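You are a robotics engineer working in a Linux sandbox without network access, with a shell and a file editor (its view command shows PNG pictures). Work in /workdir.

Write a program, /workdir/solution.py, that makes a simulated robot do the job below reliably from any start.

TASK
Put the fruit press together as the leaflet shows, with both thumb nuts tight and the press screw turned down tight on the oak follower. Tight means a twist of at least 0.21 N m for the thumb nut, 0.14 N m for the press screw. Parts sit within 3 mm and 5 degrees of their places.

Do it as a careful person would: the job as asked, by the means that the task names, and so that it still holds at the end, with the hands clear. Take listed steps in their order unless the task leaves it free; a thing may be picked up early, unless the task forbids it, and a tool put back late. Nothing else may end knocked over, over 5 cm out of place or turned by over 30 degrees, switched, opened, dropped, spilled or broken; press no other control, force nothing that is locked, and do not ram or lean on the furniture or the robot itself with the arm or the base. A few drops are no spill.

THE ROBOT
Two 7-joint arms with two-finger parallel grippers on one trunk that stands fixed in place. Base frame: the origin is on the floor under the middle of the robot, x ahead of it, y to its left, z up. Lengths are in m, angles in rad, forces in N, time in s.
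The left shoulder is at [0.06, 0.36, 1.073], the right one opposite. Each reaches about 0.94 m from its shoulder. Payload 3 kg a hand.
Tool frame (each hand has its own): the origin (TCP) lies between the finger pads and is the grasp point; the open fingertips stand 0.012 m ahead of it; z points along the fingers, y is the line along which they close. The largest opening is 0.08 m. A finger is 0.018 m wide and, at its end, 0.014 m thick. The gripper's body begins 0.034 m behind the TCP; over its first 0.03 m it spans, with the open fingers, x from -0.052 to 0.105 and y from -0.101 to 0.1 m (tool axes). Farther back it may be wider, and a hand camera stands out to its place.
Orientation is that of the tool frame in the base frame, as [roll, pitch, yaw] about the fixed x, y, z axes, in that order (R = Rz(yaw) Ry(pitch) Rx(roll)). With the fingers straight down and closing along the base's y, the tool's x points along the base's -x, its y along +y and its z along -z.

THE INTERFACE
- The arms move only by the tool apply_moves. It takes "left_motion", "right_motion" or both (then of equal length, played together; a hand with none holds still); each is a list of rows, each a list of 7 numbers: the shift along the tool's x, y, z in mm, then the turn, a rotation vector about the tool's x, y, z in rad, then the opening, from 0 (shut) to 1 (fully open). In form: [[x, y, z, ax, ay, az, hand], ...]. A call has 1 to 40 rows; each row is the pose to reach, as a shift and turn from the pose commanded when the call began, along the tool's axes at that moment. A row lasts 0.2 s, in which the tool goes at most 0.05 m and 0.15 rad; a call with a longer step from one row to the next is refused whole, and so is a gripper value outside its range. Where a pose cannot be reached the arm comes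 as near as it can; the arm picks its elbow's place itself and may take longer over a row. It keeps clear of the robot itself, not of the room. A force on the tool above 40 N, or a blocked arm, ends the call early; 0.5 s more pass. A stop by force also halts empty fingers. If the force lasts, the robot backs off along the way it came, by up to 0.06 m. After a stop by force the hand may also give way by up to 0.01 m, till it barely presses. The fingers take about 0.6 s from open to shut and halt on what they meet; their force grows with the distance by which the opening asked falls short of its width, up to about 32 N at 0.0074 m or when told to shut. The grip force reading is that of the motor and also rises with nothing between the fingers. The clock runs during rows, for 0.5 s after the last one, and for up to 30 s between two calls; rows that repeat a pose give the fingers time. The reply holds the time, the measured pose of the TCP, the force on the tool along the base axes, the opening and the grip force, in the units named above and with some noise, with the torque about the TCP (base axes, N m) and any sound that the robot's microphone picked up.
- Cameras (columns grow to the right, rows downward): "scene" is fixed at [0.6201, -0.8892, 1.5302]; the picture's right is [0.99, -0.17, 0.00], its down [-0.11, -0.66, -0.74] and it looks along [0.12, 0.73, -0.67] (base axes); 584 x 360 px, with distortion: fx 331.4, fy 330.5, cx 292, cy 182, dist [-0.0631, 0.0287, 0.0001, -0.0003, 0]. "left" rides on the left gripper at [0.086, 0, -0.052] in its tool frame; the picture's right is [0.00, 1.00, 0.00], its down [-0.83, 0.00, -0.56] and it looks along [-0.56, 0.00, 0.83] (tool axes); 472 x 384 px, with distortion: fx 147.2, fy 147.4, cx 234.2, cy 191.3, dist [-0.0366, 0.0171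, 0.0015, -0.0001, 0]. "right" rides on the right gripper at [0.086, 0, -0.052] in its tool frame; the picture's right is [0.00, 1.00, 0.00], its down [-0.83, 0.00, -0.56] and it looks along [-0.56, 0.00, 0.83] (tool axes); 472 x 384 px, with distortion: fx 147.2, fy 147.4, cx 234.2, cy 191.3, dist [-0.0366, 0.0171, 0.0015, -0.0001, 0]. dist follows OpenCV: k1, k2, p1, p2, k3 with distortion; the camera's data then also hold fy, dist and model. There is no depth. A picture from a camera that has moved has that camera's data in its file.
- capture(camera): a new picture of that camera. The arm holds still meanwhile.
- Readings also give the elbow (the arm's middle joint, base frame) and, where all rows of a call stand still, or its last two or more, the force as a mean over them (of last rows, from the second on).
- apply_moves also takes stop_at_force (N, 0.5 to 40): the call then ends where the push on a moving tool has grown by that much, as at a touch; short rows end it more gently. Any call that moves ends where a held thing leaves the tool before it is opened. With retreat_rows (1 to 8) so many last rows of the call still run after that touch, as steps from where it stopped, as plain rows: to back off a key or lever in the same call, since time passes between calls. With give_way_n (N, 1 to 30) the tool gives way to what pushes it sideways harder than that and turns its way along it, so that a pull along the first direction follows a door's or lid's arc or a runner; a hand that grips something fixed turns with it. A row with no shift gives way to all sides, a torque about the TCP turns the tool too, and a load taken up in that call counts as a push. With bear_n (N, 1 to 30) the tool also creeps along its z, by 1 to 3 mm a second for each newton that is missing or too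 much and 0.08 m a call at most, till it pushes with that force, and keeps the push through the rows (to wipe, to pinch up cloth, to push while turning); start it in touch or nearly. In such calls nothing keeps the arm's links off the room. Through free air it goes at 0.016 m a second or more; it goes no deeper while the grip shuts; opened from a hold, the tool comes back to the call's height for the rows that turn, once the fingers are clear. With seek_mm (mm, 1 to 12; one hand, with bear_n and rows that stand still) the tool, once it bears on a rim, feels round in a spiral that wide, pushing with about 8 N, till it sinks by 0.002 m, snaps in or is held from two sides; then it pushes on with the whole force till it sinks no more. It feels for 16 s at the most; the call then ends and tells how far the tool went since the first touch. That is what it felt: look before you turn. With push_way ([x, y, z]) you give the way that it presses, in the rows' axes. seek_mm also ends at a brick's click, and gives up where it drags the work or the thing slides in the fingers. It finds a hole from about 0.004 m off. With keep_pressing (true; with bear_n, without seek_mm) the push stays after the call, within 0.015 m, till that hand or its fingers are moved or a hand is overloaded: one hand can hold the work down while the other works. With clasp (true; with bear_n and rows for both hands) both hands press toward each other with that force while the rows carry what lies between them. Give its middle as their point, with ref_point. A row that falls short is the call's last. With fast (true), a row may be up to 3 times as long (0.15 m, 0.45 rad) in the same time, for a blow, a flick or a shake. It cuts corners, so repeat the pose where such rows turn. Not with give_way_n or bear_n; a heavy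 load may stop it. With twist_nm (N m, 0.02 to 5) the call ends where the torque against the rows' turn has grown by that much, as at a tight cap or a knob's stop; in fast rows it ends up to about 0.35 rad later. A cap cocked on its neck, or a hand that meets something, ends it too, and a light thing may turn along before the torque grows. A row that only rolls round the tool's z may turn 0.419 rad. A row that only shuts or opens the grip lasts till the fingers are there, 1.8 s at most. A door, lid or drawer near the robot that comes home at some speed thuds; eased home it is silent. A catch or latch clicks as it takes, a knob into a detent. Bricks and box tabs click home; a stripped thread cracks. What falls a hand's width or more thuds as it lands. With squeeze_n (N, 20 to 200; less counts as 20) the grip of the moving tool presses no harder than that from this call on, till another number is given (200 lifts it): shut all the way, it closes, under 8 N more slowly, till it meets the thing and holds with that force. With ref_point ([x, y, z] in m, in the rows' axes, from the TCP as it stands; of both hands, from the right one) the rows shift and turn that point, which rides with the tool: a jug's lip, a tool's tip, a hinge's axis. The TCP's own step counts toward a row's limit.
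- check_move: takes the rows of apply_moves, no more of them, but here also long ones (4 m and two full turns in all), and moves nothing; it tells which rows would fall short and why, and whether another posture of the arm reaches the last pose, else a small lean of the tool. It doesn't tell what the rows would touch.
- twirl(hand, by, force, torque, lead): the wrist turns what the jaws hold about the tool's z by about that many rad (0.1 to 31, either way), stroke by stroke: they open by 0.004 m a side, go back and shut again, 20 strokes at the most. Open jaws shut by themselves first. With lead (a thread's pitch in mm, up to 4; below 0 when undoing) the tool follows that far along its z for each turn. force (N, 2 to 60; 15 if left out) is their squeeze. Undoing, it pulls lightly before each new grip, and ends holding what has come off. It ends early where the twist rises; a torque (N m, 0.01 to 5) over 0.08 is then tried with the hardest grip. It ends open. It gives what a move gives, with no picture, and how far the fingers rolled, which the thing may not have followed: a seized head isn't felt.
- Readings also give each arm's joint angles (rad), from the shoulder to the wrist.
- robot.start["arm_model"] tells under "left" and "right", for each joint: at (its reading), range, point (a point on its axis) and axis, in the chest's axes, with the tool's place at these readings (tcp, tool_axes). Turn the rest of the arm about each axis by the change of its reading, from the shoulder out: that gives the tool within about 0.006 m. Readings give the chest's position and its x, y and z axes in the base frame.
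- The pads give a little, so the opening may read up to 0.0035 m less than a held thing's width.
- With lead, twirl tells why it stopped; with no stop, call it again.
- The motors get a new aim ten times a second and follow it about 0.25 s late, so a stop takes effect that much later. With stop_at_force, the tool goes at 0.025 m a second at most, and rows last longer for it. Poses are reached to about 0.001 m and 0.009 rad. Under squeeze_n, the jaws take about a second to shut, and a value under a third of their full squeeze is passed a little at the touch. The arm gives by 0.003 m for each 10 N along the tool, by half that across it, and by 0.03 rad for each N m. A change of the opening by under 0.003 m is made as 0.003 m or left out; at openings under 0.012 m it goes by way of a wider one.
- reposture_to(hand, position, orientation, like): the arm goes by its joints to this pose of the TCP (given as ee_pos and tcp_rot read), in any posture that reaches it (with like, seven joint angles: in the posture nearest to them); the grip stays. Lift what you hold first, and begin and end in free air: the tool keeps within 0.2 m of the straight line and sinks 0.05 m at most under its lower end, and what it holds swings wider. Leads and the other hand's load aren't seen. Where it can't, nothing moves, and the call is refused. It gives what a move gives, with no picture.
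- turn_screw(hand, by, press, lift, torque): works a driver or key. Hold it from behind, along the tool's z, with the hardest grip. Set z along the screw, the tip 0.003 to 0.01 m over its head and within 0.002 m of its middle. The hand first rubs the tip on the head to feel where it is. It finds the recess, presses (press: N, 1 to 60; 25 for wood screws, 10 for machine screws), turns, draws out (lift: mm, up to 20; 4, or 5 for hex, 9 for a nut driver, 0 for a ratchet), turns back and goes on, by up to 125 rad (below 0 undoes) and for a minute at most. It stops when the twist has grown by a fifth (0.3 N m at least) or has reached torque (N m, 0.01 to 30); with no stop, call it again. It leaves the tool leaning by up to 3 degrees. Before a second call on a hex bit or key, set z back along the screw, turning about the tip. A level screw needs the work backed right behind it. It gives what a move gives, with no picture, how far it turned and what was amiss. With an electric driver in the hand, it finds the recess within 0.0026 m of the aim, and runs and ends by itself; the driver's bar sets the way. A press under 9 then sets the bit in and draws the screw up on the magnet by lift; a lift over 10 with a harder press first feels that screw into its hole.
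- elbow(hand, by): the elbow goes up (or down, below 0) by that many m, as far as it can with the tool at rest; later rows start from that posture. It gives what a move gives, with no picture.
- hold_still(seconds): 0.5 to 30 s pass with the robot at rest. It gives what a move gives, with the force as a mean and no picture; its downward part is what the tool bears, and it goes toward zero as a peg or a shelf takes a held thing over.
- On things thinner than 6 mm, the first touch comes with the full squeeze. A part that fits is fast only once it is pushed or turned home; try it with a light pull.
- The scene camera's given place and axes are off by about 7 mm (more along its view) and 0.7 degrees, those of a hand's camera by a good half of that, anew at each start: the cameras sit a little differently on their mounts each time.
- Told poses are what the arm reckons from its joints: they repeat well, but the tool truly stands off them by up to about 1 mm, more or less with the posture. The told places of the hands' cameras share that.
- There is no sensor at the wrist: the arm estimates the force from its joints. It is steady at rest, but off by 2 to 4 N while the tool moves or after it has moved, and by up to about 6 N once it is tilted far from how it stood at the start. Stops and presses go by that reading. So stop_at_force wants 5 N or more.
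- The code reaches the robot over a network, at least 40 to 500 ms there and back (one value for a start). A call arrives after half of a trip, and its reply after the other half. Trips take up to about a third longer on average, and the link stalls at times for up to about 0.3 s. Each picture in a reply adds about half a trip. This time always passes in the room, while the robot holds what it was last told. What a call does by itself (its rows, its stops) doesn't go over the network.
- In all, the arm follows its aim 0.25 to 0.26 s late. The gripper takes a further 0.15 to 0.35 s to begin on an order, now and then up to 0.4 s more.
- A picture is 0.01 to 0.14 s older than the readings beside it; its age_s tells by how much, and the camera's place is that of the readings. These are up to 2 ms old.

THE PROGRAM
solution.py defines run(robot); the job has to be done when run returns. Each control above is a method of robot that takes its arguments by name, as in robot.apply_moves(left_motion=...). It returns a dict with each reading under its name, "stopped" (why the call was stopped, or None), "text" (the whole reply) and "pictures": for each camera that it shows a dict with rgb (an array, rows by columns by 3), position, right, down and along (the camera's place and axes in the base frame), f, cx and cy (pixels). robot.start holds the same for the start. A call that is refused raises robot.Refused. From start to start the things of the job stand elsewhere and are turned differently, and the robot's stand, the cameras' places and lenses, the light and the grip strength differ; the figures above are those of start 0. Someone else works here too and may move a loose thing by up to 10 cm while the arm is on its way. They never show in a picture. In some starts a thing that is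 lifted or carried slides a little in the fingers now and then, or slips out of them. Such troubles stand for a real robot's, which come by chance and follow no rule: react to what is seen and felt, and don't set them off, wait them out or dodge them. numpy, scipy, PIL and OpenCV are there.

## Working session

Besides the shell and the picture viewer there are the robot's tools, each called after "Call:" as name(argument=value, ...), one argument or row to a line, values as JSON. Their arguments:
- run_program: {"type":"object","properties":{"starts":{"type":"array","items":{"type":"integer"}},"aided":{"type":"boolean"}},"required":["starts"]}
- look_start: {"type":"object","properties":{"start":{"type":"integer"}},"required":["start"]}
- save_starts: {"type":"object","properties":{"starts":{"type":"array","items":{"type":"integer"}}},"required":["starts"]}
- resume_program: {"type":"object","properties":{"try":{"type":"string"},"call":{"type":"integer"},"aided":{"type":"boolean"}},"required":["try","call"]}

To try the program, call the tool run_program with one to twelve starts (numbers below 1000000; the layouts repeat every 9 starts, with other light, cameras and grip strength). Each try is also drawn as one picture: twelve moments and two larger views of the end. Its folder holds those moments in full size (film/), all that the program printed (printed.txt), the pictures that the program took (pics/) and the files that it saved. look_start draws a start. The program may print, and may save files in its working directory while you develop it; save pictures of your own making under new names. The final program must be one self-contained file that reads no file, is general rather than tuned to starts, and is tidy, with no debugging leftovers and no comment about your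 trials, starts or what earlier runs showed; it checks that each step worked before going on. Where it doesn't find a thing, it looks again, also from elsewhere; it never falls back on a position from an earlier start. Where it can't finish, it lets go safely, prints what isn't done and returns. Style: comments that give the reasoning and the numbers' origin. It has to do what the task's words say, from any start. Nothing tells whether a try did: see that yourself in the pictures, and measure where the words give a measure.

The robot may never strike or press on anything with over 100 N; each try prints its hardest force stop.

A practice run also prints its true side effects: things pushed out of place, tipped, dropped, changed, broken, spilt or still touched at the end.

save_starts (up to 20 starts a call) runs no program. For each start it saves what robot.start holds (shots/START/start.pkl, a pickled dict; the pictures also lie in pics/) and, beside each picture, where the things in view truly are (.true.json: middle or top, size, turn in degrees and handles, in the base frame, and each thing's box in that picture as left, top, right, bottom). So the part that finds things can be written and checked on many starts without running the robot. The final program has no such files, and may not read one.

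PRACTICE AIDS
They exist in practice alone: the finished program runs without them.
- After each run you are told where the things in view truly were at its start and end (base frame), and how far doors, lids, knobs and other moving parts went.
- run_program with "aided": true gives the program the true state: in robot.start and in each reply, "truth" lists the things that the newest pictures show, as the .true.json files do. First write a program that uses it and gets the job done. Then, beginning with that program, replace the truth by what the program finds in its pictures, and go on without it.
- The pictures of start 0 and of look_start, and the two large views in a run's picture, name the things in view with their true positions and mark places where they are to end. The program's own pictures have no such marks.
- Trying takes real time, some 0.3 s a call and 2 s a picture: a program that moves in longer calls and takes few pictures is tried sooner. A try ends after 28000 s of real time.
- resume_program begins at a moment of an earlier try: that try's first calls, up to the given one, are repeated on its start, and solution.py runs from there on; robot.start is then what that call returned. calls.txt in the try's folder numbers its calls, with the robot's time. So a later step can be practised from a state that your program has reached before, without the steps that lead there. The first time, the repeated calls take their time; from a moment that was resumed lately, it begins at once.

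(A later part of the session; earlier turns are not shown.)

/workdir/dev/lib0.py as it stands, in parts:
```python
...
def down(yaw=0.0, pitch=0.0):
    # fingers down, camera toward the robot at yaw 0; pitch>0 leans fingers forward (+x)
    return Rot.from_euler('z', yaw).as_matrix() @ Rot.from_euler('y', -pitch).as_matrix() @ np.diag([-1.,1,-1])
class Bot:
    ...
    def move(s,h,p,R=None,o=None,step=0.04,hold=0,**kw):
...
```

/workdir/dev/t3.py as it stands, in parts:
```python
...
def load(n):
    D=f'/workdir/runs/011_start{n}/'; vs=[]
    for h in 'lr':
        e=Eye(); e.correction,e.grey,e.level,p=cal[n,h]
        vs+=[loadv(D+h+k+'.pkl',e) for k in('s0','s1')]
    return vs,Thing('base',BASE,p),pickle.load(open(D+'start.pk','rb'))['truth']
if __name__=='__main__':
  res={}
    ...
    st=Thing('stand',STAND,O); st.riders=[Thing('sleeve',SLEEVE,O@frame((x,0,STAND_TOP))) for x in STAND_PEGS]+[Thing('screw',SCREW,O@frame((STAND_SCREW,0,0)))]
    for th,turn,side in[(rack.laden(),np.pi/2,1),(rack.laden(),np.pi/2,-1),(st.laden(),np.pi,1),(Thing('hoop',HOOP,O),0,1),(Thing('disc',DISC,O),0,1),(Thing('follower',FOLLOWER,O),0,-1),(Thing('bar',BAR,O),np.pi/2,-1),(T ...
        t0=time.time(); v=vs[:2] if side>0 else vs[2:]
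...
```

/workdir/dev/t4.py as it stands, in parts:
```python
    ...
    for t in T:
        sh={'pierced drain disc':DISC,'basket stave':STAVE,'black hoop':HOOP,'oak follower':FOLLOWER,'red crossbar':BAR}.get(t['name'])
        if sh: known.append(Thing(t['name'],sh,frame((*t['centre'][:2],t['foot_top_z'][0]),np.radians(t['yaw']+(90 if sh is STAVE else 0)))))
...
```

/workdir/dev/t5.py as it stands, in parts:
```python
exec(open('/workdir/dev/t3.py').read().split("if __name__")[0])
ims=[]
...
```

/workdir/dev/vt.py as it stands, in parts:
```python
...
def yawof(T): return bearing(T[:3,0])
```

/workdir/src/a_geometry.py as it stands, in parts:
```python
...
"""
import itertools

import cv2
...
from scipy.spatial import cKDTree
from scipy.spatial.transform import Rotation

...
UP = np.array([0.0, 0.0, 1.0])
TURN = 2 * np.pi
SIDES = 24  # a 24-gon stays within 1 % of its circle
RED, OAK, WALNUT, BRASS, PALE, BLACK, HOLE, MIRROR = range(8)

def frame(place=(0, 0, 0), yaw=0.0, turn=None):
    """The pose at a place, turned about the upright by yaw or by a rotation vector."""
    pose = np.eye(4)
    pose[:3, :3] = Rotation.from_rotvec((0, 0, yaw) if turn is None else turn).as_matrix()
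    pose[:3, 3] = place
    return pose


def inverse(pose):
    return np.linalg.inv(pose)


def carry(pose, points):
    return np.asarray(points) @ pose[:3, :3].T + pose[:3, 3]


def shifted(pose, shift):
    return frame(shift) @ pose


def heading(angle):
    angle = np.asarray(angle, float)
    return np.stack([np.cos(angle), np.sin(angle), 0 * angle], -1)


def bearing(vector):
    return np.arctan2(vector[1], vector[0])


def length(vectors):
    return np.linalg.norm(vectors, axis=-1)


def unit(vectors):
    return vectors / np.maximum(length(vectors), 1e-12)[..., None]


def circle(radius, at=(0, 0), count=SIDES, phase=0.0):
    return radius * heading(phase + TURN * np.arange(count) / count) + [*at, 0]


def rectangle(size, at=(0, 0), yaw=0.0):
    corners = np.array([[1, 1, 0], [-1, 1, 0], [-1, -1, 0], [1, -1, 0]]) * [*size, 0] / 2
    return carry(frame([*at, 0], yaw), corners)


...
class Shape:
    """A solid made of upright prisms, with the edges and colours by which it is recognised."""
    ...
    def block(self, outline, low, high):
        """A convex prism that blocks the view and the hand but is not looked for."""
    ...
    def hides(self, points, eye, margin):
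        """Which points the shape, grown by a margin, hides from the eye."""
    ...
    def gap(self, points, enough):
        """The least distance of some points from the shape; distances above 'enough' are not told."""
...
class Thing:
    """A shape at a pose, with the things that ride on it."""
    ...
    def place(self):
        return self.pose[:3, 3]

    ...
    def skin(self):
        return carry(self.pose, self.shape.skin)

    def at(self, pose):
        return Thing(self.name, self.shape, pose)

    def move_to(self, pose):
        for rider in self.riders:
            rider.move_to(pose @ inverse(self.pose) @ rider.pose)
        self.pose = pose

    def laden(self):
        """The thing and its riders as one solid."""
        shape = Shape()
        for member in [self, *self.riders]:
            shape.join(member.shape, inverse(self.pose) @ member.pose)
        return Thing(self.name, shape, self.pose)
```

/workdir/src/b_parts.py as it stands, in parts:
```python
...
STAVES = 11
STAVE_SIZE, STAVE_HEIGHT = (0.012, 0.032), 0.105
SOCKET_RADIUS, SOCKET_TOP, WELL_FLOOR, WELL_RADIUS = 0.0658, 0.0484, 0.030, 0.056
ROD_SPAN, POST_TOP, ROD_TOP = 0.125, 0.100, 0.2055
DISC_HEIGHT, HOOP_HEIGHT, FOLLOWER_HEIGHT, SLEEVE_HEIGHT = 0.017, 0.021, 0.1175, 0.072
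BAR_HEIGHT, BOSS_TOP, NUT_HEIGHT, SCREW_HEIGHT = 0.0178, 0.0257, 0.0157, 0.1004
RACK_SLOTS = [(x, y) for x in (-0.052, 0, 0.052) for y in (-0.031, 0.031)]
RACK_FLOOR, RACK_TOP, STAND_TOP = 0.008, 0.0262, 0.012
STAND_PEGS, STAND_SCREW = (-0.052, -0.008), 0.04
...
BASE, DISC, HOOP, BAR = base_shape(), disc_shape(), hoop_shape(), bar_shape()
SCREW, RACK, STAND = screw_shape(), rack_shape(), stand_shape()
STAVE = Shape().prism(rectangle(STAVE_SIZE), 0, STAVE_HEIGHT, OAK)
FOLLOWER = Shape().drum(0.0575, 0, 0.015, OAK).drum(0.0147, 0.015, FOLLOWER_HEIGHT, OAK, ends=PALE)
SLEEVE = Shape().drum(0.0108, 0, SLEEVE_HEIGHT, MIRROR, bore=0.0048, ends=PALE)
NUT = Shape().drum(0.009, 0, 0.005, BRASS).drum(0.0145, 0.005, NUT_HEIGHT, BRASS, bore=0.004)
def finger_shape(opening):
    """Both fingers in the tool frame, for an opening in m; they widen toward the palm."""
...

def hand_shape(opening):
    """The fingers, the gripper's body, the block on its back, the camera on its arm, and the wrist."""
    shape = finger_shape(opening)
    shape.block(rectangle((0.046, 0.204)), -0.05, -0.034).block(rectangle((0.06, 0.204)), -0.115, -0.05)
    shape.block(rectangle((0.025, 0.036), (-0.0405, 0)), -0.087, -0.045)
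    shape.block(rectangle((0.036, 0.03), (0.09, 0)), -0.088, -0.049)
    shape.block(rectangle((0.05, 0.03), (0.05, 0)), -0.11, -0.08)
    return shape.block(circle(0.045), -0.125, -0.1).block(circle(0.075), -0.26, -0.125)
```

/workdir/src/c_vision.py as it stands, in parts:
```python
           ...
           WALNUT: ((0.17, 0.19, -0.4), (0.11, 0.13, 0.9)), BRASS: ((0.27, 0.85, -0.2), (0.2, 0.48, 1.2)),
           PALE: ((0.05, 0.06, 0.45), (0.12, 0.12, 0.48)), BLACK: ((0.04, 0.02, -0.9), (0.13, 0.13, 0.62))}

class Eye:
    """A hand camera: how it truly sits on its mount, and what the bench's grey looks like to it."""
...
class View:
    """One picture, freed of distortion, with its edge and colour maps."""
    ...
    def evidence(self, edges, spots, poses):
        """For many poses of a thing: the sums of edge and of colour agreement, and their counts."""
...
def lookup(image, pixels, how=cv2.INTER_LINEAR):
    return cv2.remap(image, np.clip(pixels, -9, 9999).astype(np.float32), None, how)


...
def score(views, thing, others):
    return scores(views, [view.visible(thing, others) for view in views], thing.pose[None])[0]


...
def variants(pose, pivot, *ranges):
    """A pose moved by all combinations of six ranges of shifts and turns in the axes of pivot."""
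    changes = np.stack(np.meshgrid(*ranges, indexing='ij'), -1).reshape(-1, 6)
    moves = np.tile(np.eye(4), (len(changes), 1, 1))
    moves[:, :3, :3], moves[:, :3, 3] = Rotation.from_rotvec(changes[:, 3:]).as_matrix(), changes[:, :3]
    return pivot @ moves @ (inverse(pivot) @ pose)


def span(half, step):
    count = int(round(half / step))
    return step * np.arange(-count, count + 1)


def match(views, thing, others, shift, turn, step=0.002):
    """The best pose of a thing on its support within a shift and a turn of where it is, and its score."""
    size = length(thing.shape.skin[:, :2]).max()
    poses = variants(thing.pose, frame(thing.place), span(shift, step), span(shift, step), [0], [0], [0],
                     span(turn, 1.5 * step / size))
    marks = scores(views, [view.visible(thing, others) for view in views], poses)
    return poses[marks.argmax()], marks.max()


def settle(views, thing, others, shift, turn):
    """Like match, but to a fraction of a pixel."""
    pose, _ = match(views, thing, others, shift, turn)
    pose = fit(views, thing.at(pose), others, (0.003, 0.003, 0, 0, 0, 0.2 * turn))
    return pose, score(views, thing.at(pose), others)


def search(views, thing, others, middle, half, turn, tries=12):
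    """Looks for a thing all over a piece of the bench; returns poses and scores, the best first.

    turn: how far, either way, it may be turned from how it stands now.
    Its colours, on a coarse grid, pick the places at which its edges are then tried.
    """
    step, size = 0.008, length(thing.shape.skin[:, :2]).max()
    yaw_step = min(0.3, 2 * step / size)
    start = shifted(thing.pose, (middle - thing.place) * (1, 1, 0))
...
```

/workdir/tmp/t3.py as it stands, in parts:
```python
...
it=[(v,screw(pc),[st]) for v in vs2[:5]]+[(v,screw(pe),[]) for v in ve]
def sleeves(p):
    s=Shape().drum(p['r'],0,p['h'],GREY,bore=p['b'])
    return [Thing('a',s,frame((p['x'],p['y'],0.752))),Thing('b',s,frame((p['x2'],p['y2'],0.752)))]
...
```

View /workdir/tmp/a.png

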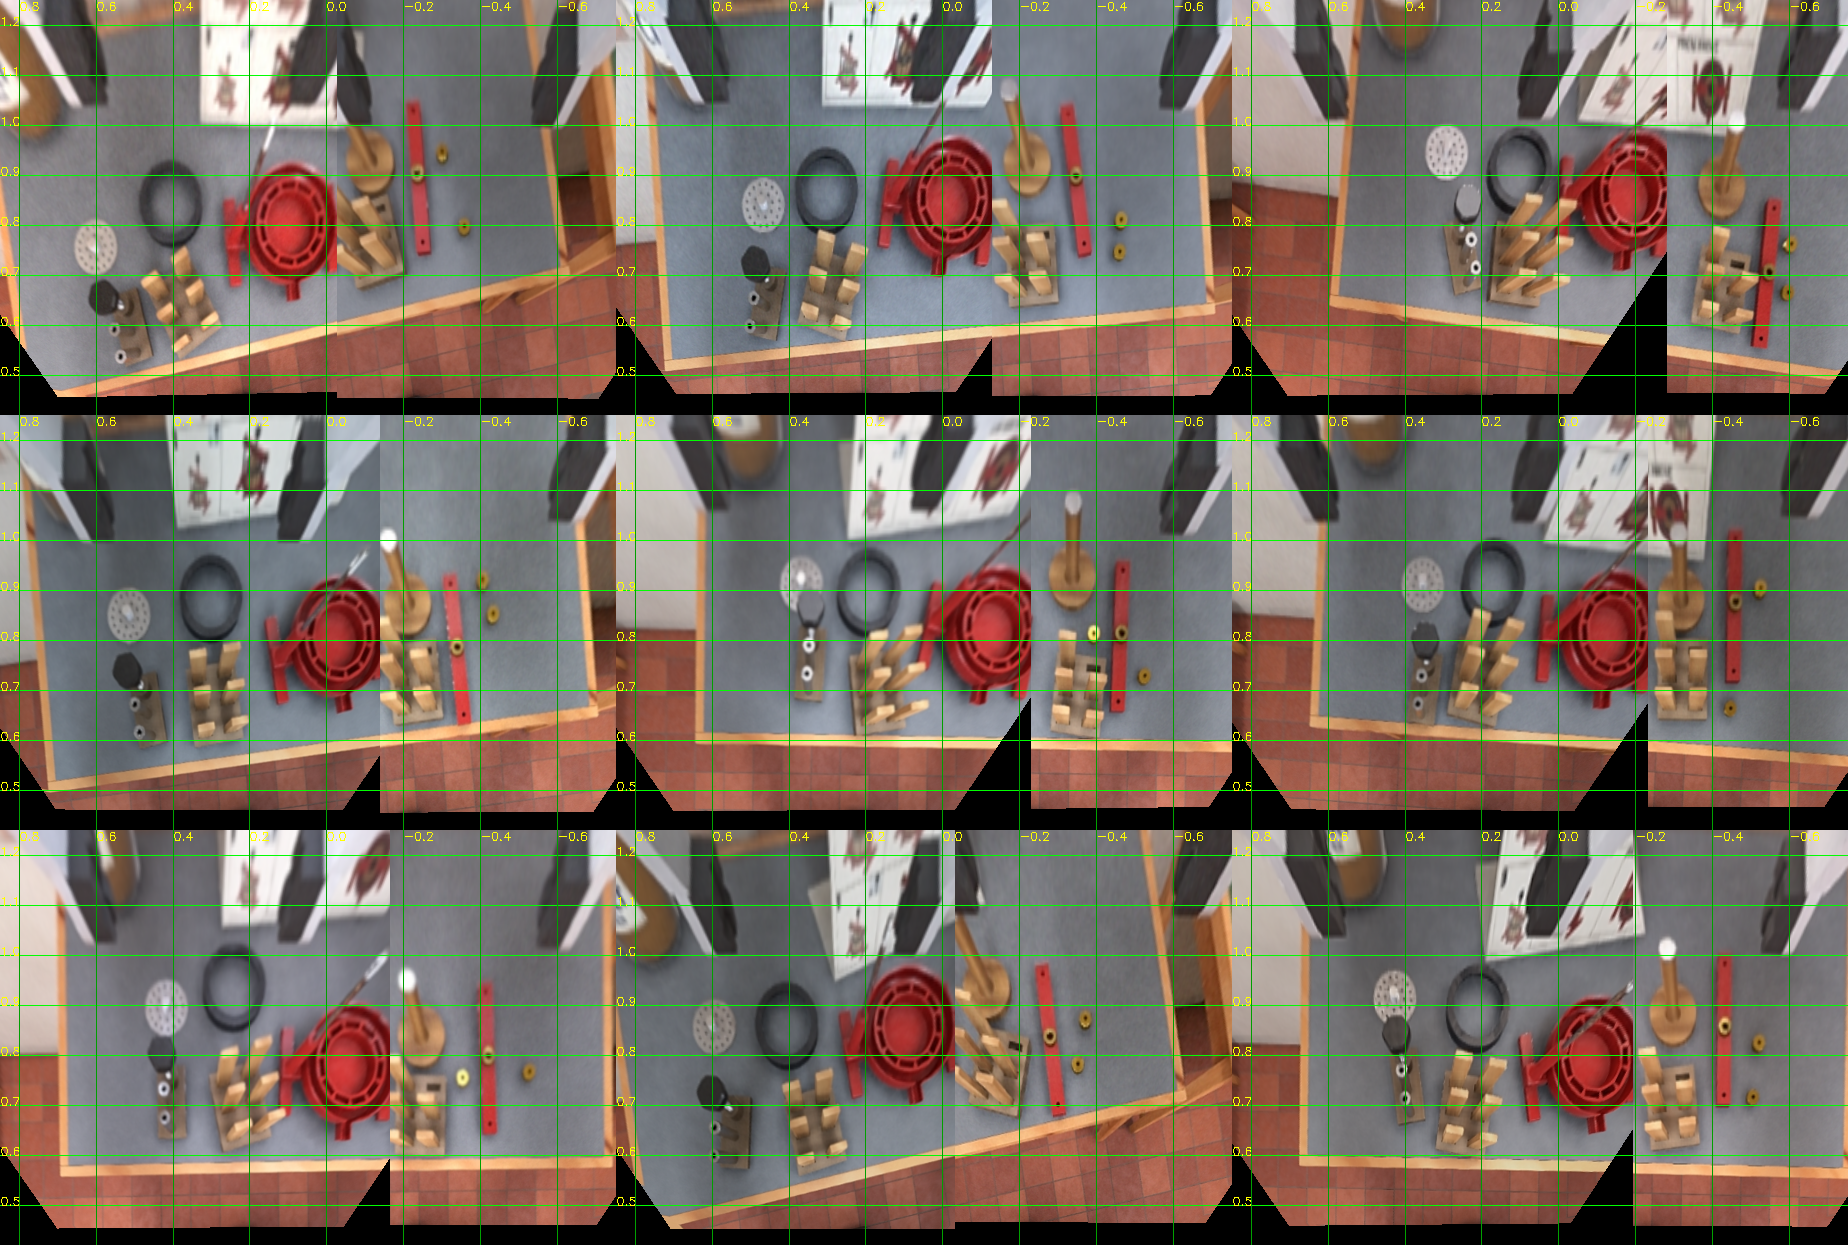

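```bash
cd /workdir; python3 - <<'E'
s=open('src/c_vision.py').read()
s=s.replace('''BLACK: ((0.04, 0.02, -0.9), (0.13, 0.13, 0.62))}''','''BLACK: ((0.04, 0.02, -0.9), (0.13, 0.13, 0.62)),
           GREY: ((0, 0, -0.1), (0.09, 0.09, 0.6))}
FOUND = 0.3  # a part that is there scores 0.4 to 0.8, anything else under 0.2 as a rule''')
s=s[:s.index("def search(")]+'''def search(views, thing, others, middle, half, turn):
    """Looks for a thing all over a piece of the bench; returns its best pose and the score.

    turn: how far, either way, it may be turned from how it stands now.
    Its colours, on a coarse grid, pick the places at which its edges are then tried.
    """
    step, size = 0.008, length(thing.shape.skin - thing.shape.skin.mean(0)).max()
    yaw_step = min(0.3, 2 * step / size)
    start = shifted(thing.pose, (middle - thing.skin.mean(0)) * (1, 1, 0))
    poses = variants(start, frame(middle), span(half[0], step), span(half[1], step), [0], [0], [0], span(turn, yaw_step))
    # Each of its colours has to show, so their shares are multiplied.
    spots = thing.shape.spots[~thing.shape.hides(thing.shape.spots[:, :3], thing.pose[2, :3], -0.0005)]
    marks = np.ones(len(poses))
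    for colour in set(spots[:, 3]) - {HOLE}:
        sample = np.random.default_rng(0).permutation(spots[spots[:, 3] == colour])[:20]
        for chunk in np.array_split(np.arange(len(poses)), len(poses) // 20000 + 1):
            *_, agreement, count = sum(view.evidence([], sample, poses[chunk]) for view in views)
            marks[chunk] *= 0.1 + agreement / (count + 0.3 * len(sample))
    anchors = carry(inverse(start), middle + circle(0.5 * size * (turn > 0), count=2))
    ends = anchors @ poses[:, :3, :3].transpose(0, 2, 1) + poses[:, None, :3, 3]
    taken = [other.skin[:, :2] for other in others if other is not thing]
    if taken:
        room = 0.3 * np.ptp(thing.shape.skin, axis=0)[:2].min()
        marks[cKDTree(np.vstack(taken)).query(ends.mean(1)[:, :2], distance_upper_bound=room)[0] < room] = 0
    found = []
    for _ in range(20):
        best = marks.argmax()
        found.append(match(views, thing.at(poses[best]), others, 1.6 * step, yaw_step * (turn > 0), 0.003))
        marks[length(ends - ends[best]).max(1) < 2.6 * step] = 0
    found.sort(key=lambda hit: -hit[1])
    return max((settle(views, thing.at(pose), others, 0.006, 0.1 * (turn > 0)) for pose, _ in found[:4]), key=lambda hit: hit[1])
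'''
s=s.replace('''    size = length(thing.shape.skin[:, :2]).max()
    poses = variants(thing.pose, frame(thing.place), span(shift''','''    middle = thing.skin.mean(0)
    size = length((thing.skin - middle)[:, :2]).max()
    poses = variants(thing.pose, frame(middle), span(shift''')
open('src/c_vision.py','w').write(s)
s=open('src/a_geometry.py').read()
s=s.replace("PALE, BLACK, HOLE, MIRROR = range(8)","PALE, BLACK, GREY, HOLE, MIRROR = range(9)")
s=s.replace("import itertools\n","from dataclasses import dataclass\nfrom functools import partial\n")
open('src/a_geometry.py','w').write(s)
s=open('src/b_parts.py').read()
s=s[:s.index("def hand_shape")]+'''def body_shape():
    """The gripper's body, the block on its back, the camera on its arm, and the wrist, in the tool frame."""
    shape = Shape().block(rectangle((0.046, 0.204)), -0.05, -0.034).block(rectangle((0.06, 0.204)), -0.115, -0.05)
    shape.block(rectangle((0.025, 0.036), (-0.0405, 0)), -0.087, -0.045)
    shape.block(rectangle((0.036, 0.03), (0.09, 0)), -0.088, -0.049)
    shape.block(rectangle((0.05, 0.03), (0.05, 0)), -0.11, -0.08)
    return shape.block(circle(0.045), -0.125, -0.1).block(circle(0.075), -0.26, -0.125)


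BODY = body_shape()
FINGERS_DOWN = np.diag([-1.0, 1, -1, 1])
ANY_YAW = tuple(TURN * np.arange(24) / 24)


@dataclass(frozen=True)
class Kind:
    """How a kind of part is taken and put in."""

    shape: Shape
    width: float  # between the pads
    opening: float  # of the fingers on their way to it and from it
    floor: float  # height of the fingertips on the part
    yaws: tuple  # of the hand on the part
    seats: list  # its places on the base
    entry: float  # height over its seat at which it first meets the other parts
    mouth: float  # the same for the narrow way in
    guided: float  # the same for where it can be let go
    last: float = 0.0  # the same for where its thread begins, or the fingers come down on the staves
    offsets: tuple = (0.0,)  # of the grip from the part's axis
    leans: tuple = (0, 0.15, 0.3, 0.45, 0.6)


def on_rods(height):
    return [frame((0, y, height)) for y in (ROD_SPAN, -ROD_SPAN)]


# The parts stack: staves and disc stand at the floor's level, the bar lies on the sleeves.
STAVE_TOP, BAR_LEVEL = WELL_FLOOR + STAVE_HEIGHT, POST_TOP + SLEEVE_HEIGHT
FOLLOWER_LEVEL = WELL_FLOOR + DISC_HEIGHT + 0.0005
SOCKETS = [frame(SOCKET_RADIUS * heading(angle) + WELL_FLOOR * UP, angle) for angle in TURN * np.arange(STAVES) / STAVES]
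KINDS = {
    'drain disc': Kind(DISC, 0.021, 0.04, 0.0045, ANY_YAW, [frame(WELL_FLOOR * UP)], 0.0185, 0.0185, 0.005),
    'stave': Kind(STAVE, 0.012, 0.024, 0.084, (TURN / 4, -TURN / 4), SOCKETS, STAVE_HEIGHT, 0.0185, 0.012),
    'hoop': Kind(HOOP, 0.017, 0.034, 0.011, ANY_YAW, [frame((STAVE_TOP - 0.018) * UP)], 0.018, 0.018, 0.0135, 0.008,
                 offsets=(0.069, -0.069)),
    'follower': Kind(FOLLOWER, 0.03, 0.05, 0.094, ANY_YAW, [frame(FOLLOWER_LEVEL * UP)], 0.091, 0.091, 0.03),
    'sleeve': Kind(SLEEVE, 0.022, 0.036, 0.052, ANY_YAW, on_rods(POST_TOP), 0.1055, 0.1055, 0.07),
    'crossbar': Kind(BAR, 0.034, 0.05, 0.002, (0, TURN / 2), [frame(BAR_LEVEL * UP, TURN / 4)], 0.0335, 0.0335, 0.006),
    'thumb nut': Kind(NUT, 0.029, 0.045, 0.003, ANY_YAW, on_rods(BAR_LEVEL + BAR_HEIGHT), 0.0157, 0.0157, 0.011, 0.006),
    'press screw': Kind(SCREW, 0.0505, 0.068, 0.08, ANY_YAW[::4], [frame((FOLLOWER_LEVEL + FOLLOWER_HEIGHT) * UP)],
                        0.033, 0.033, 0.02, 0.013, leans=(0,)),
}


def grip_on(kind, yaw, lean, offset):
    """The tool's pose on a part. The pads' middle, 6 mm behind their ends, lies on the part's axis."""
    height = kind.floor + 0.006 * np.cos(lean) + 0.009 * abs(np.sin(lean))
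    return frame(yaw=yaw) @ frame((0, offset, height), turn=(0, -lean, 0)) @ FINGERS_DOWN @ frame((0, 0, -0.006))
'''
open('src/b_parts.py','w').write(s)
E
cat > src/d_arm.py <<'E'


# ----------------------------------------------------------------------------------------------
# The arms. A stance is [x, y, z, yaw, lean toward x, lean toward y]: unlike a pose, it tells which
# way round the wrist is wound. At yaw 0 the camera is on the robot's side of the fingers.
# ----------------------------------------------------------------------------------------------

FULL_OPENING, FINGERTIP = 0.08, 0.012


class Mishap(Exception):
    """Something went wrong that another attempt may mend."""


class Trouble(Exception):
    """The job cannot be finished."""


def tool_pose(stance):
    return frame(stance[:3], turn=(stance[5], -stance[4], 0)) @ frame(yaw=stance[3]) @ FINGERS_DOWN


def stance_of(pose, near_yaw):
    fingers = pose[:3, 2]
    lean = unit(fingers[:2]) * np.arctan2(length(fingers[:2]), -fingers[2])
    yaw = bearing(-(frame(turn=(-lean[1], lean[0], 0)) @ pose)[:3, 0])
    return np.r_[pose[:3, 3], yaw + TURN * np.round((near_yaw - yaw) / TURN), lean]


def raised(stance, by):
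    return stance + np.r_[0, 0, by, 0, 0, 0]


def between(start, end, step):
    """The stances of the rows from one stance to another; a row may turn by 0.15 rad at most."""
    change = end - start
    count = int(np.ceil(max(length(change[:3]) / step, (abs(change[3]) + length(change[4:])) / 0.14, 1)))
    return [start + change * k / count for k in range(1, count + 1)]


class Arm:
    """One arm, its camera, and the part that it holds."""

    def __init__(self, robot, side):
        self.robot, self.side, self.reply = robot, side, robot.start
        self.sign = 1 if side == 'left' else -1
        self.shoulder = np.add(robot.start['chest position'], (0.06, 0.36 * self.sign, 0))
        self.eye = Eye()
        self.opening = min(self.width, FULL_OPENING)
        self.load = None  # the part in the fingers, with its pose in the tool frame
        self.load_width = 0.0
        self.adopt_reading()

    @property
    def pose(self):
        turn = Rotation.from_euler('xyz', self.reply[f'{self.side}_tcp_rot']).as_rotvec()
        return frame(self.reply[f'{self.side}_ee_pos'], turn=turn)

    @property
    def width(self):
        return self.reply[f'{self.side}_gripper_width']

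    @property
    def drift(self):
        """How far the tool stands from where it was told to."""
        return stance_of(self.pose, self.aim[3]) - self.aim

    def adopt_reading(self):
        """Rows count from the pose last commanded, which is kept in aim; after a halt that is the pose read."""
        wrist = self.reply[f'{self.side}_joint angles'][6]
        self.aim = stance_of(self.pose, self.azimuth(self.pose[:3, 3]) + self.sign * wrist)

    def azimuth(self, place):
        return bearing(place[:3] - self.shoulder)

    def distance(self, place):
        return length((place[:3] - self.shoulder)[:2])

    def easy_yaw(self, place):
        """The yaw at which the last joint is in the middle of its range of 2.86 rad either way."""
        return self.azimuth(place) - self.sign * TURN / 8

    def stance_for(self, pose):
        return stance_of(pose, self.easy_yaw(pose[:3, 3]))

    def slack(self, pose):
        """The reach to spare. The wrist lies 0.207 m behind the TCP and 0.088 m aside; stretched, the arm
        holds it 0.719 m from the shoulder, and the last 0.01 m are not used."""
        wrist = pose[:3, 3] - 0.207 * pose[:3, 2] - self.shoulder
        ahead = wrist @ pose[:3, 2]
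        return 0.709 - np.hypot(ahead, length(wrist - ahead * pose[:3, 2]) - 0.088)

    def within_reach(self, stance):
        """The stance, drawn toward the shoulder as far as need be."""
        for _ in range(4):
            short = max(0.0, -self.slack(tool_pose(stance)))
            stance = stance - np.r_[short * heading(self.azimuth(stance)), 0, 0, 0]
        return stance

    def play(self, stances, **options):
        """Plays rows through these stances; returns why they were stopped, or None."""
        while stances:
            # A call takes 40 rows, and a rotation vector tells less than half a turn.
            turned = [abs(s[3] - self.aim[3]) + length(s[4:] - self.aim[4:]) for s in stances[:40]]
            count = next((k for k, turn in enumerate(turned) if turn > 2.8), len(turned))
            moves = [inverse(tool_pose(self.aim)) @ tool_pose(stance) for stance in stances[:count]]
            rows = [np.r_[1000 * move[:3, 3], Rotation.from_matrix(move[:3, :3]).as_rotvec(),
                          self.opening / FULL_OPENING].tolist() for move in moves]
            self.reply = self.robot.apply_moves(**{f'{self.side}_motion': rows}, **options)
            stopped, start = self.reply['stopped'], self.aim
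            self.aim, stances = stances[count - 1], stances[count:]
            if stopped and "row's line" in stopped:
                way = unit((self.aim - start)[:3])
                self.aim = self.aim + np.r_[way * (way @ self.drift[:3]), 0, 0, 0]
            elif stopped:
                self.adopt_reading()
            if self.load and self.width < self.load_width - 0.005:
                name, self.load = self.load.name, None
                raise Mishap(f'the {name} slipped out of the fingers')
            if stopped:
                return stopped
        return None

    def go(self, *path, step=0.04):
        """Moves through free air; the repeated last row lets the arm settle for a picture."""
        stances = [self.aim]
        for stance in path:
            stances += between(stances[-1], stance, step)
        stopped = self.play(stances[1:] + stances[-1:])
        if stopped:
            raise Mishap(f'the {self.side} hand was stopped on its way: {stopped}')
        if length(self.drift[:3]) > 0.002 or length(self.drift[3:]) > 0.02:
            self.adopt_reading()

    def feel(self, goal, *careful, force=7):
        """Goes down till it touches or arrives; tells whether it touched. A stop comes 0.25 s late, so within
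        4 mm of the heights given as careful the rows are 1.5 mm long, which adds 6 N at most."""
        stances, start = [], self.aim
        drop, gone = start[2] - goal[2], 0.0
        while gone < drop:
            near = any(-0.004 < start[2] - gone - height < 0.008 for height in careful)
            gone = min(drop, gone + (0.0015 if near else 0.005))
            stances.append(start + (goal - start) * gone / drop)
        return self.play(stances, stop_at_force=force) is not None

    def set_fingers(self, opening):
        self.opening = opening
        self.play([self.aim])

    def look(self):
        picture = self.robot.capture(camera=self.side)['pictures'][self.side]
        return View(picture, self.eye, Thing('fingers', finger_shape(self.width), self.pose))
E
cat > src/e_bench.py <<'E'


# ----------------------------------------------------------------------------------------------
# The bench and what stands on it
# ----------------------------------------------------------------------------------------------

# Where parts wait in their holders: name of the part and its pose on the holder.
BERTHS = {'rack': [('stave', frame((*slot, RACK_FLOOR))) for slot in RACK_SLOTS],
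          'stand': [('sleeve', frame((x, 0, STAND_TOP))) for x in STAND_PEGS] + [('press screw', frame((STAND_SCREW, 0, 0)))]}
SHAPES = {'base': BASE, 'rack': RACK, 'stand': STAND, **{name: kind.shape for name, kind in KINDS.items()}}
# How far a search has to turn each of them to meet all its looks.
TURNS = {'base': TURN / 2, 'rack': TURN / 4, 'stand': TURN / 2, 'crossbar': TURN / 4, 'stave': TURN / 4, 'press screw': TURN / 12}


class Bench:
    """All that is known of the work place."""

    def __init__(self):
        self.height = 0.74  # a usual bench; only the first search relies on it
        self.things = []
        self.front = None  # a pose on the front edge, with x pointing across the bench

    def named(self, name):
        return [thing for thing in self.things if thing.name == name]

    @property
    def base(self):
        return self.named('base')[0]

    def loose(self, name):
        return [thing for thing in self.named(name) if thing not in self.base.riders]

    def holder_of(self, part):
        return next((thing for thing in self.things if part in thing.riders), None)

    def apart_from(self, thing):
        return [other for other in self.things if other is not thing and other not in thing.riders]

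    def add(self, thing, holder=None):
        self.things.append(thing)
        if holder:
            holder.riders.append(thing)
        return thing

    def remove(self, thing):
        for rider in list(thing.riders):
            self.remove(rider)
        if self.holder_of(thing):
            self.holder_of(thing).riders.remove(thing)
        self.things.remove(thing)

    def set_height(self, height):
        for thing in self.things:
            thing.pose = shifted(thing.pose, (height - self.height) * UP)
        self.height = height

    def points(self):
        return np.vstack([thing.skin for thing in self.things] + [[[0, 0, self.height]]])

    def find(self, name, views, middle, half):
        """Looks for one more thing of this name standing on the bench; a holder is taken to be full."""
        thing = Thing(name, SHAPES[name], frame(self.height * UP))
        thing.riders = [Thing(part, SHAPES[part], thing.pose @ berth) for part, berth in BERTHS.get(name, [])]
        pose, mark = search(views, thing.laden(), self.things, middle, half, TURNS.get(name, 0))
        if mark < FOUND:
            return None
        thing = self.add(Thing(name, thing.shape, pose))
        self.take_stock(thing, views)
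        return thing

    def take_stock(self, holder, views):
        """Sees which berths of a holder are taken."""
        for rider in list(holder.riders):
            self.remove(rider)
        for part, berth in BERTHS.get(holder.name, []):
            self.add(Thing(part, SHAPES[part], holder.pose @ berth), holder)
        for rider in list(holder.riders):
            if match(views, rider, self.things, 0.002, TURN / 12 * (rider.name == 'press screw'), 0.001)[1] < 0.6 * FOUND:
                self.remove(rider)

    def follow(self, thing, views):
        """Looks for a thing and its riders within the 0.1 m by which someone may move it."""
        whole, others, turn = thing.laden(), self.apart_from(thing), TURNS.get(thing.name, 0)
        pose, mark = max(settle(views, whole, others, 0.008, min(turn, 0.1)),
                         search(views, whole, others, whole.skin.mean(0), (0.13, 0.13), turn), key=lambda hit: hit[1])
        if mark > FOUND:
            thing.move_to(pose)
        return mark > FOUND

    def find_front(self, views):
        """The bench's front edge: its wooden trim is 0.02 m wide, and behind that the grey begins."""
        xs, ys = np.arange(0.4, 0.9, 0.004), self.base.place[1] + span(0.5, 0.025)
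        grid = np.dstack([*np.meshgrid(xs, ys), np.full((len(ys), len(xs)), self.height)])
        grey = np.zeros(grid.shape[:2], bool)
        for view in views:
            pixels, inside = view.pixels(carry(inverse(view.pose), grid))
            grey |= inside & (lookup(view.colours[GREY], pixels) > 0.5)
        runs = grey[:, :-2] & grey[:, 1:-1] & grey[:, 2:]
        slope, start = siegelslopes(xs[runs.argmax(1)][runs.any(1)], ys[runs.any(1)])
        self.front = frame((start - 0.02, 0, self.height), -np.arctan(slope))

    def depth(self, points):
        """How far points lie behind the front edge."""
        return carry(inverse(self.front), points)[..., 0]


# ----------------------------------------------------------------------------------------------
# Choosing grips
# ----------------------------------------------------------------------------------------------

class Site:
    """Rates the poses of one hand at a spot to which it comes straight down."""

    def __init__(self, arm, bench, place, rise, part=None, opening=None):
        self.arm, self.bench, self.rise = arm, bench, rise
        self.body_points = self.swept(bench.points(), place, 0.3)
        self.fingers = finger_shape(opening) if opening else None
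        if opening:
            self.finger_points = self.swept(np.vstack([thing.skin for thing in bench.apart_from(part)]), place, 0.15)

    def swept(self, points, place, radius):
        """What the hand passes on its way down is in its way as if it reached down to the bench."""
        points = points[length((points - place)[:, :2]) < radius]
        points = np.vstack([points - drop * UP for drop in np.arange(0, 0.13, 0.02)])
        points = points[points[:, 2] > self.bench.height + 0.005]
        return points[np.unique(np.round(points / 0.005), axis=0, return_index=True)[1]]

    def rate(self, pose):
        """Up to 1 for room round the hand, up to 0.5 for reach to spare, less for a wound wrist; -inf if unfit."""
        stance = self.arm.stance_for(pose)
        twist = abs(stance[3] - self.arm.easy_yaw(stance))
        slack = min(self.arm.slack(pose), self.arm.slack(shifted(pose, self.rise * UP)))
        if slack < 0 or twist > 2.5:
            return -np.inf
        room = min(0.02, carry(pose, BODY.skin)[:, 2].min() - self.bench.height)
        room = BODY.gap(carry(inverse(pose), self.body_points), room)
        if self.fingers:
            room = min(room, 2 * self.fingers.gap(carry(inverse(pose), self.finger_points), 0.01))
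        return room / 0.02 + min(slack, 0.025) / 0.05 - 0.03 * twist ** 2 if room > 0.003 else -np.inf


def best_of(options, rate):
    marks = [rate(option) for option in options]
    return options[int(np.argmax(marks))], max(marks)


def plan_grip(arm, bench, part, seat):
    """The best grip with which this arm can both take a part and put it on a seat, or None.

    The part is symmetric, so only the hand's lean and offset have to be the same at both ends.
    Returns the grip and the seat, turned as it suits that grip.
    """
    kind = KINDS[part.name]
    source = Site(arm, bench, part.place, 0.05, part, kind.opening)
    target = Site(arm, bench, seat[:3, 3], kind.entry + 0.012)
    best, best_mark = None, -np.inf
    for lean in sorted({sign * lean for lean in kind.leans for sign in (1, -1)}, key=abs):
        # No grip rates over 3, so the search ends when the lean alone costs more than is to be won.
        if best_mark > 3 - 1.5 * abs(lean):
            break
        for offset in kind.offsets:
            grips = [grip_on(kind, yaw, lean, offset) for yaw in kind.yaws]
            first, first_mark = best_of(grips, lambda grip: source.rate(part.pose @ grip))
            if np.isfinite(first_mark):
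                second, second_mark = best_of(grips, lambda grip: target.rate(seat @ grip))
                mark = first_mark + second_mark - 1.5 * abs(lean)
                if mark > best_mark:
                    best, best_mark = (first, seat @ second @ inverse(first)), mark
    return best
E
sed -i 's/^from scipy.spatial.transform import Rotation/&\nfrom scipy.stats import siegelslopes/' src/a_geometry.py
cat > dev/t6.py <<'E'
exec(open('/workdir/dev/t3.py').read().split("if __name__")[0])
for n in range(1,10):
    vs,b,T=load(n); B=Bench(); B.add(b); B.find_front(vs); t0=time.time()
    for name in('rack','rack','stand','hoop','drain disc','follower','crossbar','thumb nut','thumb nut'):
        if not B.find(name,vs,np.array([0.76,b.place[1],0]),(0.26,0.62)): print('MISSING',name)
    print(n,'front',B.front[0,3].round(3),yawof(B.front).round(2),'depth of base',B.depth(b.place).round(3),len(B.things),round(time.time()-t0),[round(float(score(vs,t,B.things)),2) for t in B.things])
    for r in B.named('rack'):
        if len(r.riders)<6:
            for part,berth in BERTHS['rack']:
                t=Thing(part,STAVE,r.pose@berth)
                if min(length(t.place-x.place) for x in r.riders)>0.01: print('   empty',match(vs,t,B.things,0.002,0,0.001)[1])
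    pickle.dump([(t.name,t.pose,B.things.index(B.holder_of(t)) if B.holder_of(t) else None) for t in B.things]+[B.front],open(f'/workdir/tmp/bench{n}.pk','wb'))
E
python3 dev/t6.py
```

```text
1 front 0.586 0.19 depth of base 0.206 24 21 [0.58, 0.39, 0.52, 0.49, 0.57, 0.49, 0.47, 0.47, 0.61, 0.58, 0.55, 0.41, 0.5, 0.52, 0.45, 0.49, 0.34, 0.39, 0.58, 0.73, 0.48, 0.57, 0.6, 0.47]
   empty -0.06296176167062942
2 front 0.574 0.08 depth of base 0.245 24 20 [0.63, 0.44, 0.48, 0.54, 0.59, 0.53, 0.48, 0.57, 0.58, 0.58, 0.6, 0.59, 0.55, 0.54, 0.44, 0.33, 0.42, 0.4, 0.67, 0.77, 0.53, 0.61, 0.67, 0.66]
   empty 0.004276355719642253
3 front 0.579 -0.12 depth of base 0.262 24 20 [0.5, 0.54, 0.51, 0.49, 0.54, 0.43, 0.57, 0.46, 0.61, 0.45, 0.46, 0.44, 0.46, 0.44, 0.54, 0.41, 0.35, 0.33, 0.63, 0.43, 0.46, 0.69, 0.67, 0.62]
   empty 0.07994902366442586
4 front 0.58 0.11 depth of base 0.199 24 20 [0.62, 0.51, 0.56, 0.46, 0.54, 0.53, 0.55, 0.53, 0.57, 0.55, 0.52, 0.57, 0.55, 0.53, 0.47, 0.4, 0.47, 0.48, 0.65, 0.8, 0.53, 0.67, 0.62, 0.57]
   empty 0.041045549532510744
5 front 0.593 -0.01 depth of base 0.201 24 20 [0.66, 0.58, 0.45, 0.53, 0.49, 0.56, 0.55, 0.43, 0.62, 0.48, 0.49, 0.47, 0.58, 0.5, 0.44, 0.57, 0.52, 0.37, 0.6, 0.56, 0.57, 0.68, 0.66, 0.63]
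   empty -0.013892968696284454
6 front 0.597 -0.06 depth of base 0.194 24 20 [0.65, 0.46, 0.54, 0.44, 0.55, 0.62, 0.51, 0.58, 0.54, 0.49, 0.54, 0.56, 0.61, 0.54, 0.42, 0.48, 0.45, 0.41, 0.67, 0.69, 0.46, 0.67, 0.7, 0.62]
   empty 0.014448145886598346
7 front 0.574 0.01 depth of base 0.18 24 20 [0.59, 0.56, 0.46, 0.55, 0.58, 0.57, 0.55, 0.53, 0.58, 0.55, 0.44, 0.49, 0.52, 0.5, 0.43, 0.57, 0.43, 0.49, 0.63, 0.67, 0.49, 0.63, 0.61, 0.52]
   empty 0.04006306111668835
8 front 0.6 0.19 depth of base 0.24 24 22 [0.61, 0.53, 0.53, 0.47, 0.47, 0.5, 0.53, 0.5, 0.51, 0.56, 0.57, 0.5, 0.41, 0.42, 0.51, 0.31, 0.47, 0.44, 0.65, 0.68, 0.5, 0.65, 0.55, 0.51]
   empty 0.025117669926335896
9 front 0.574 -0.02 depth of base 0.195 24 22 [0.59, 0.56, 0.38, 0.46, 0.49, 0.51, 0.48, 0.41, 0.59, 0.5, 0.47, 0.55, 0.54, 0.53, 0.51, 0.53, 0.44, 0.42, 0.6, 0.64, 0.52, 0.65, 0.67, 0.63]
   empty 0.008236565261695502
```

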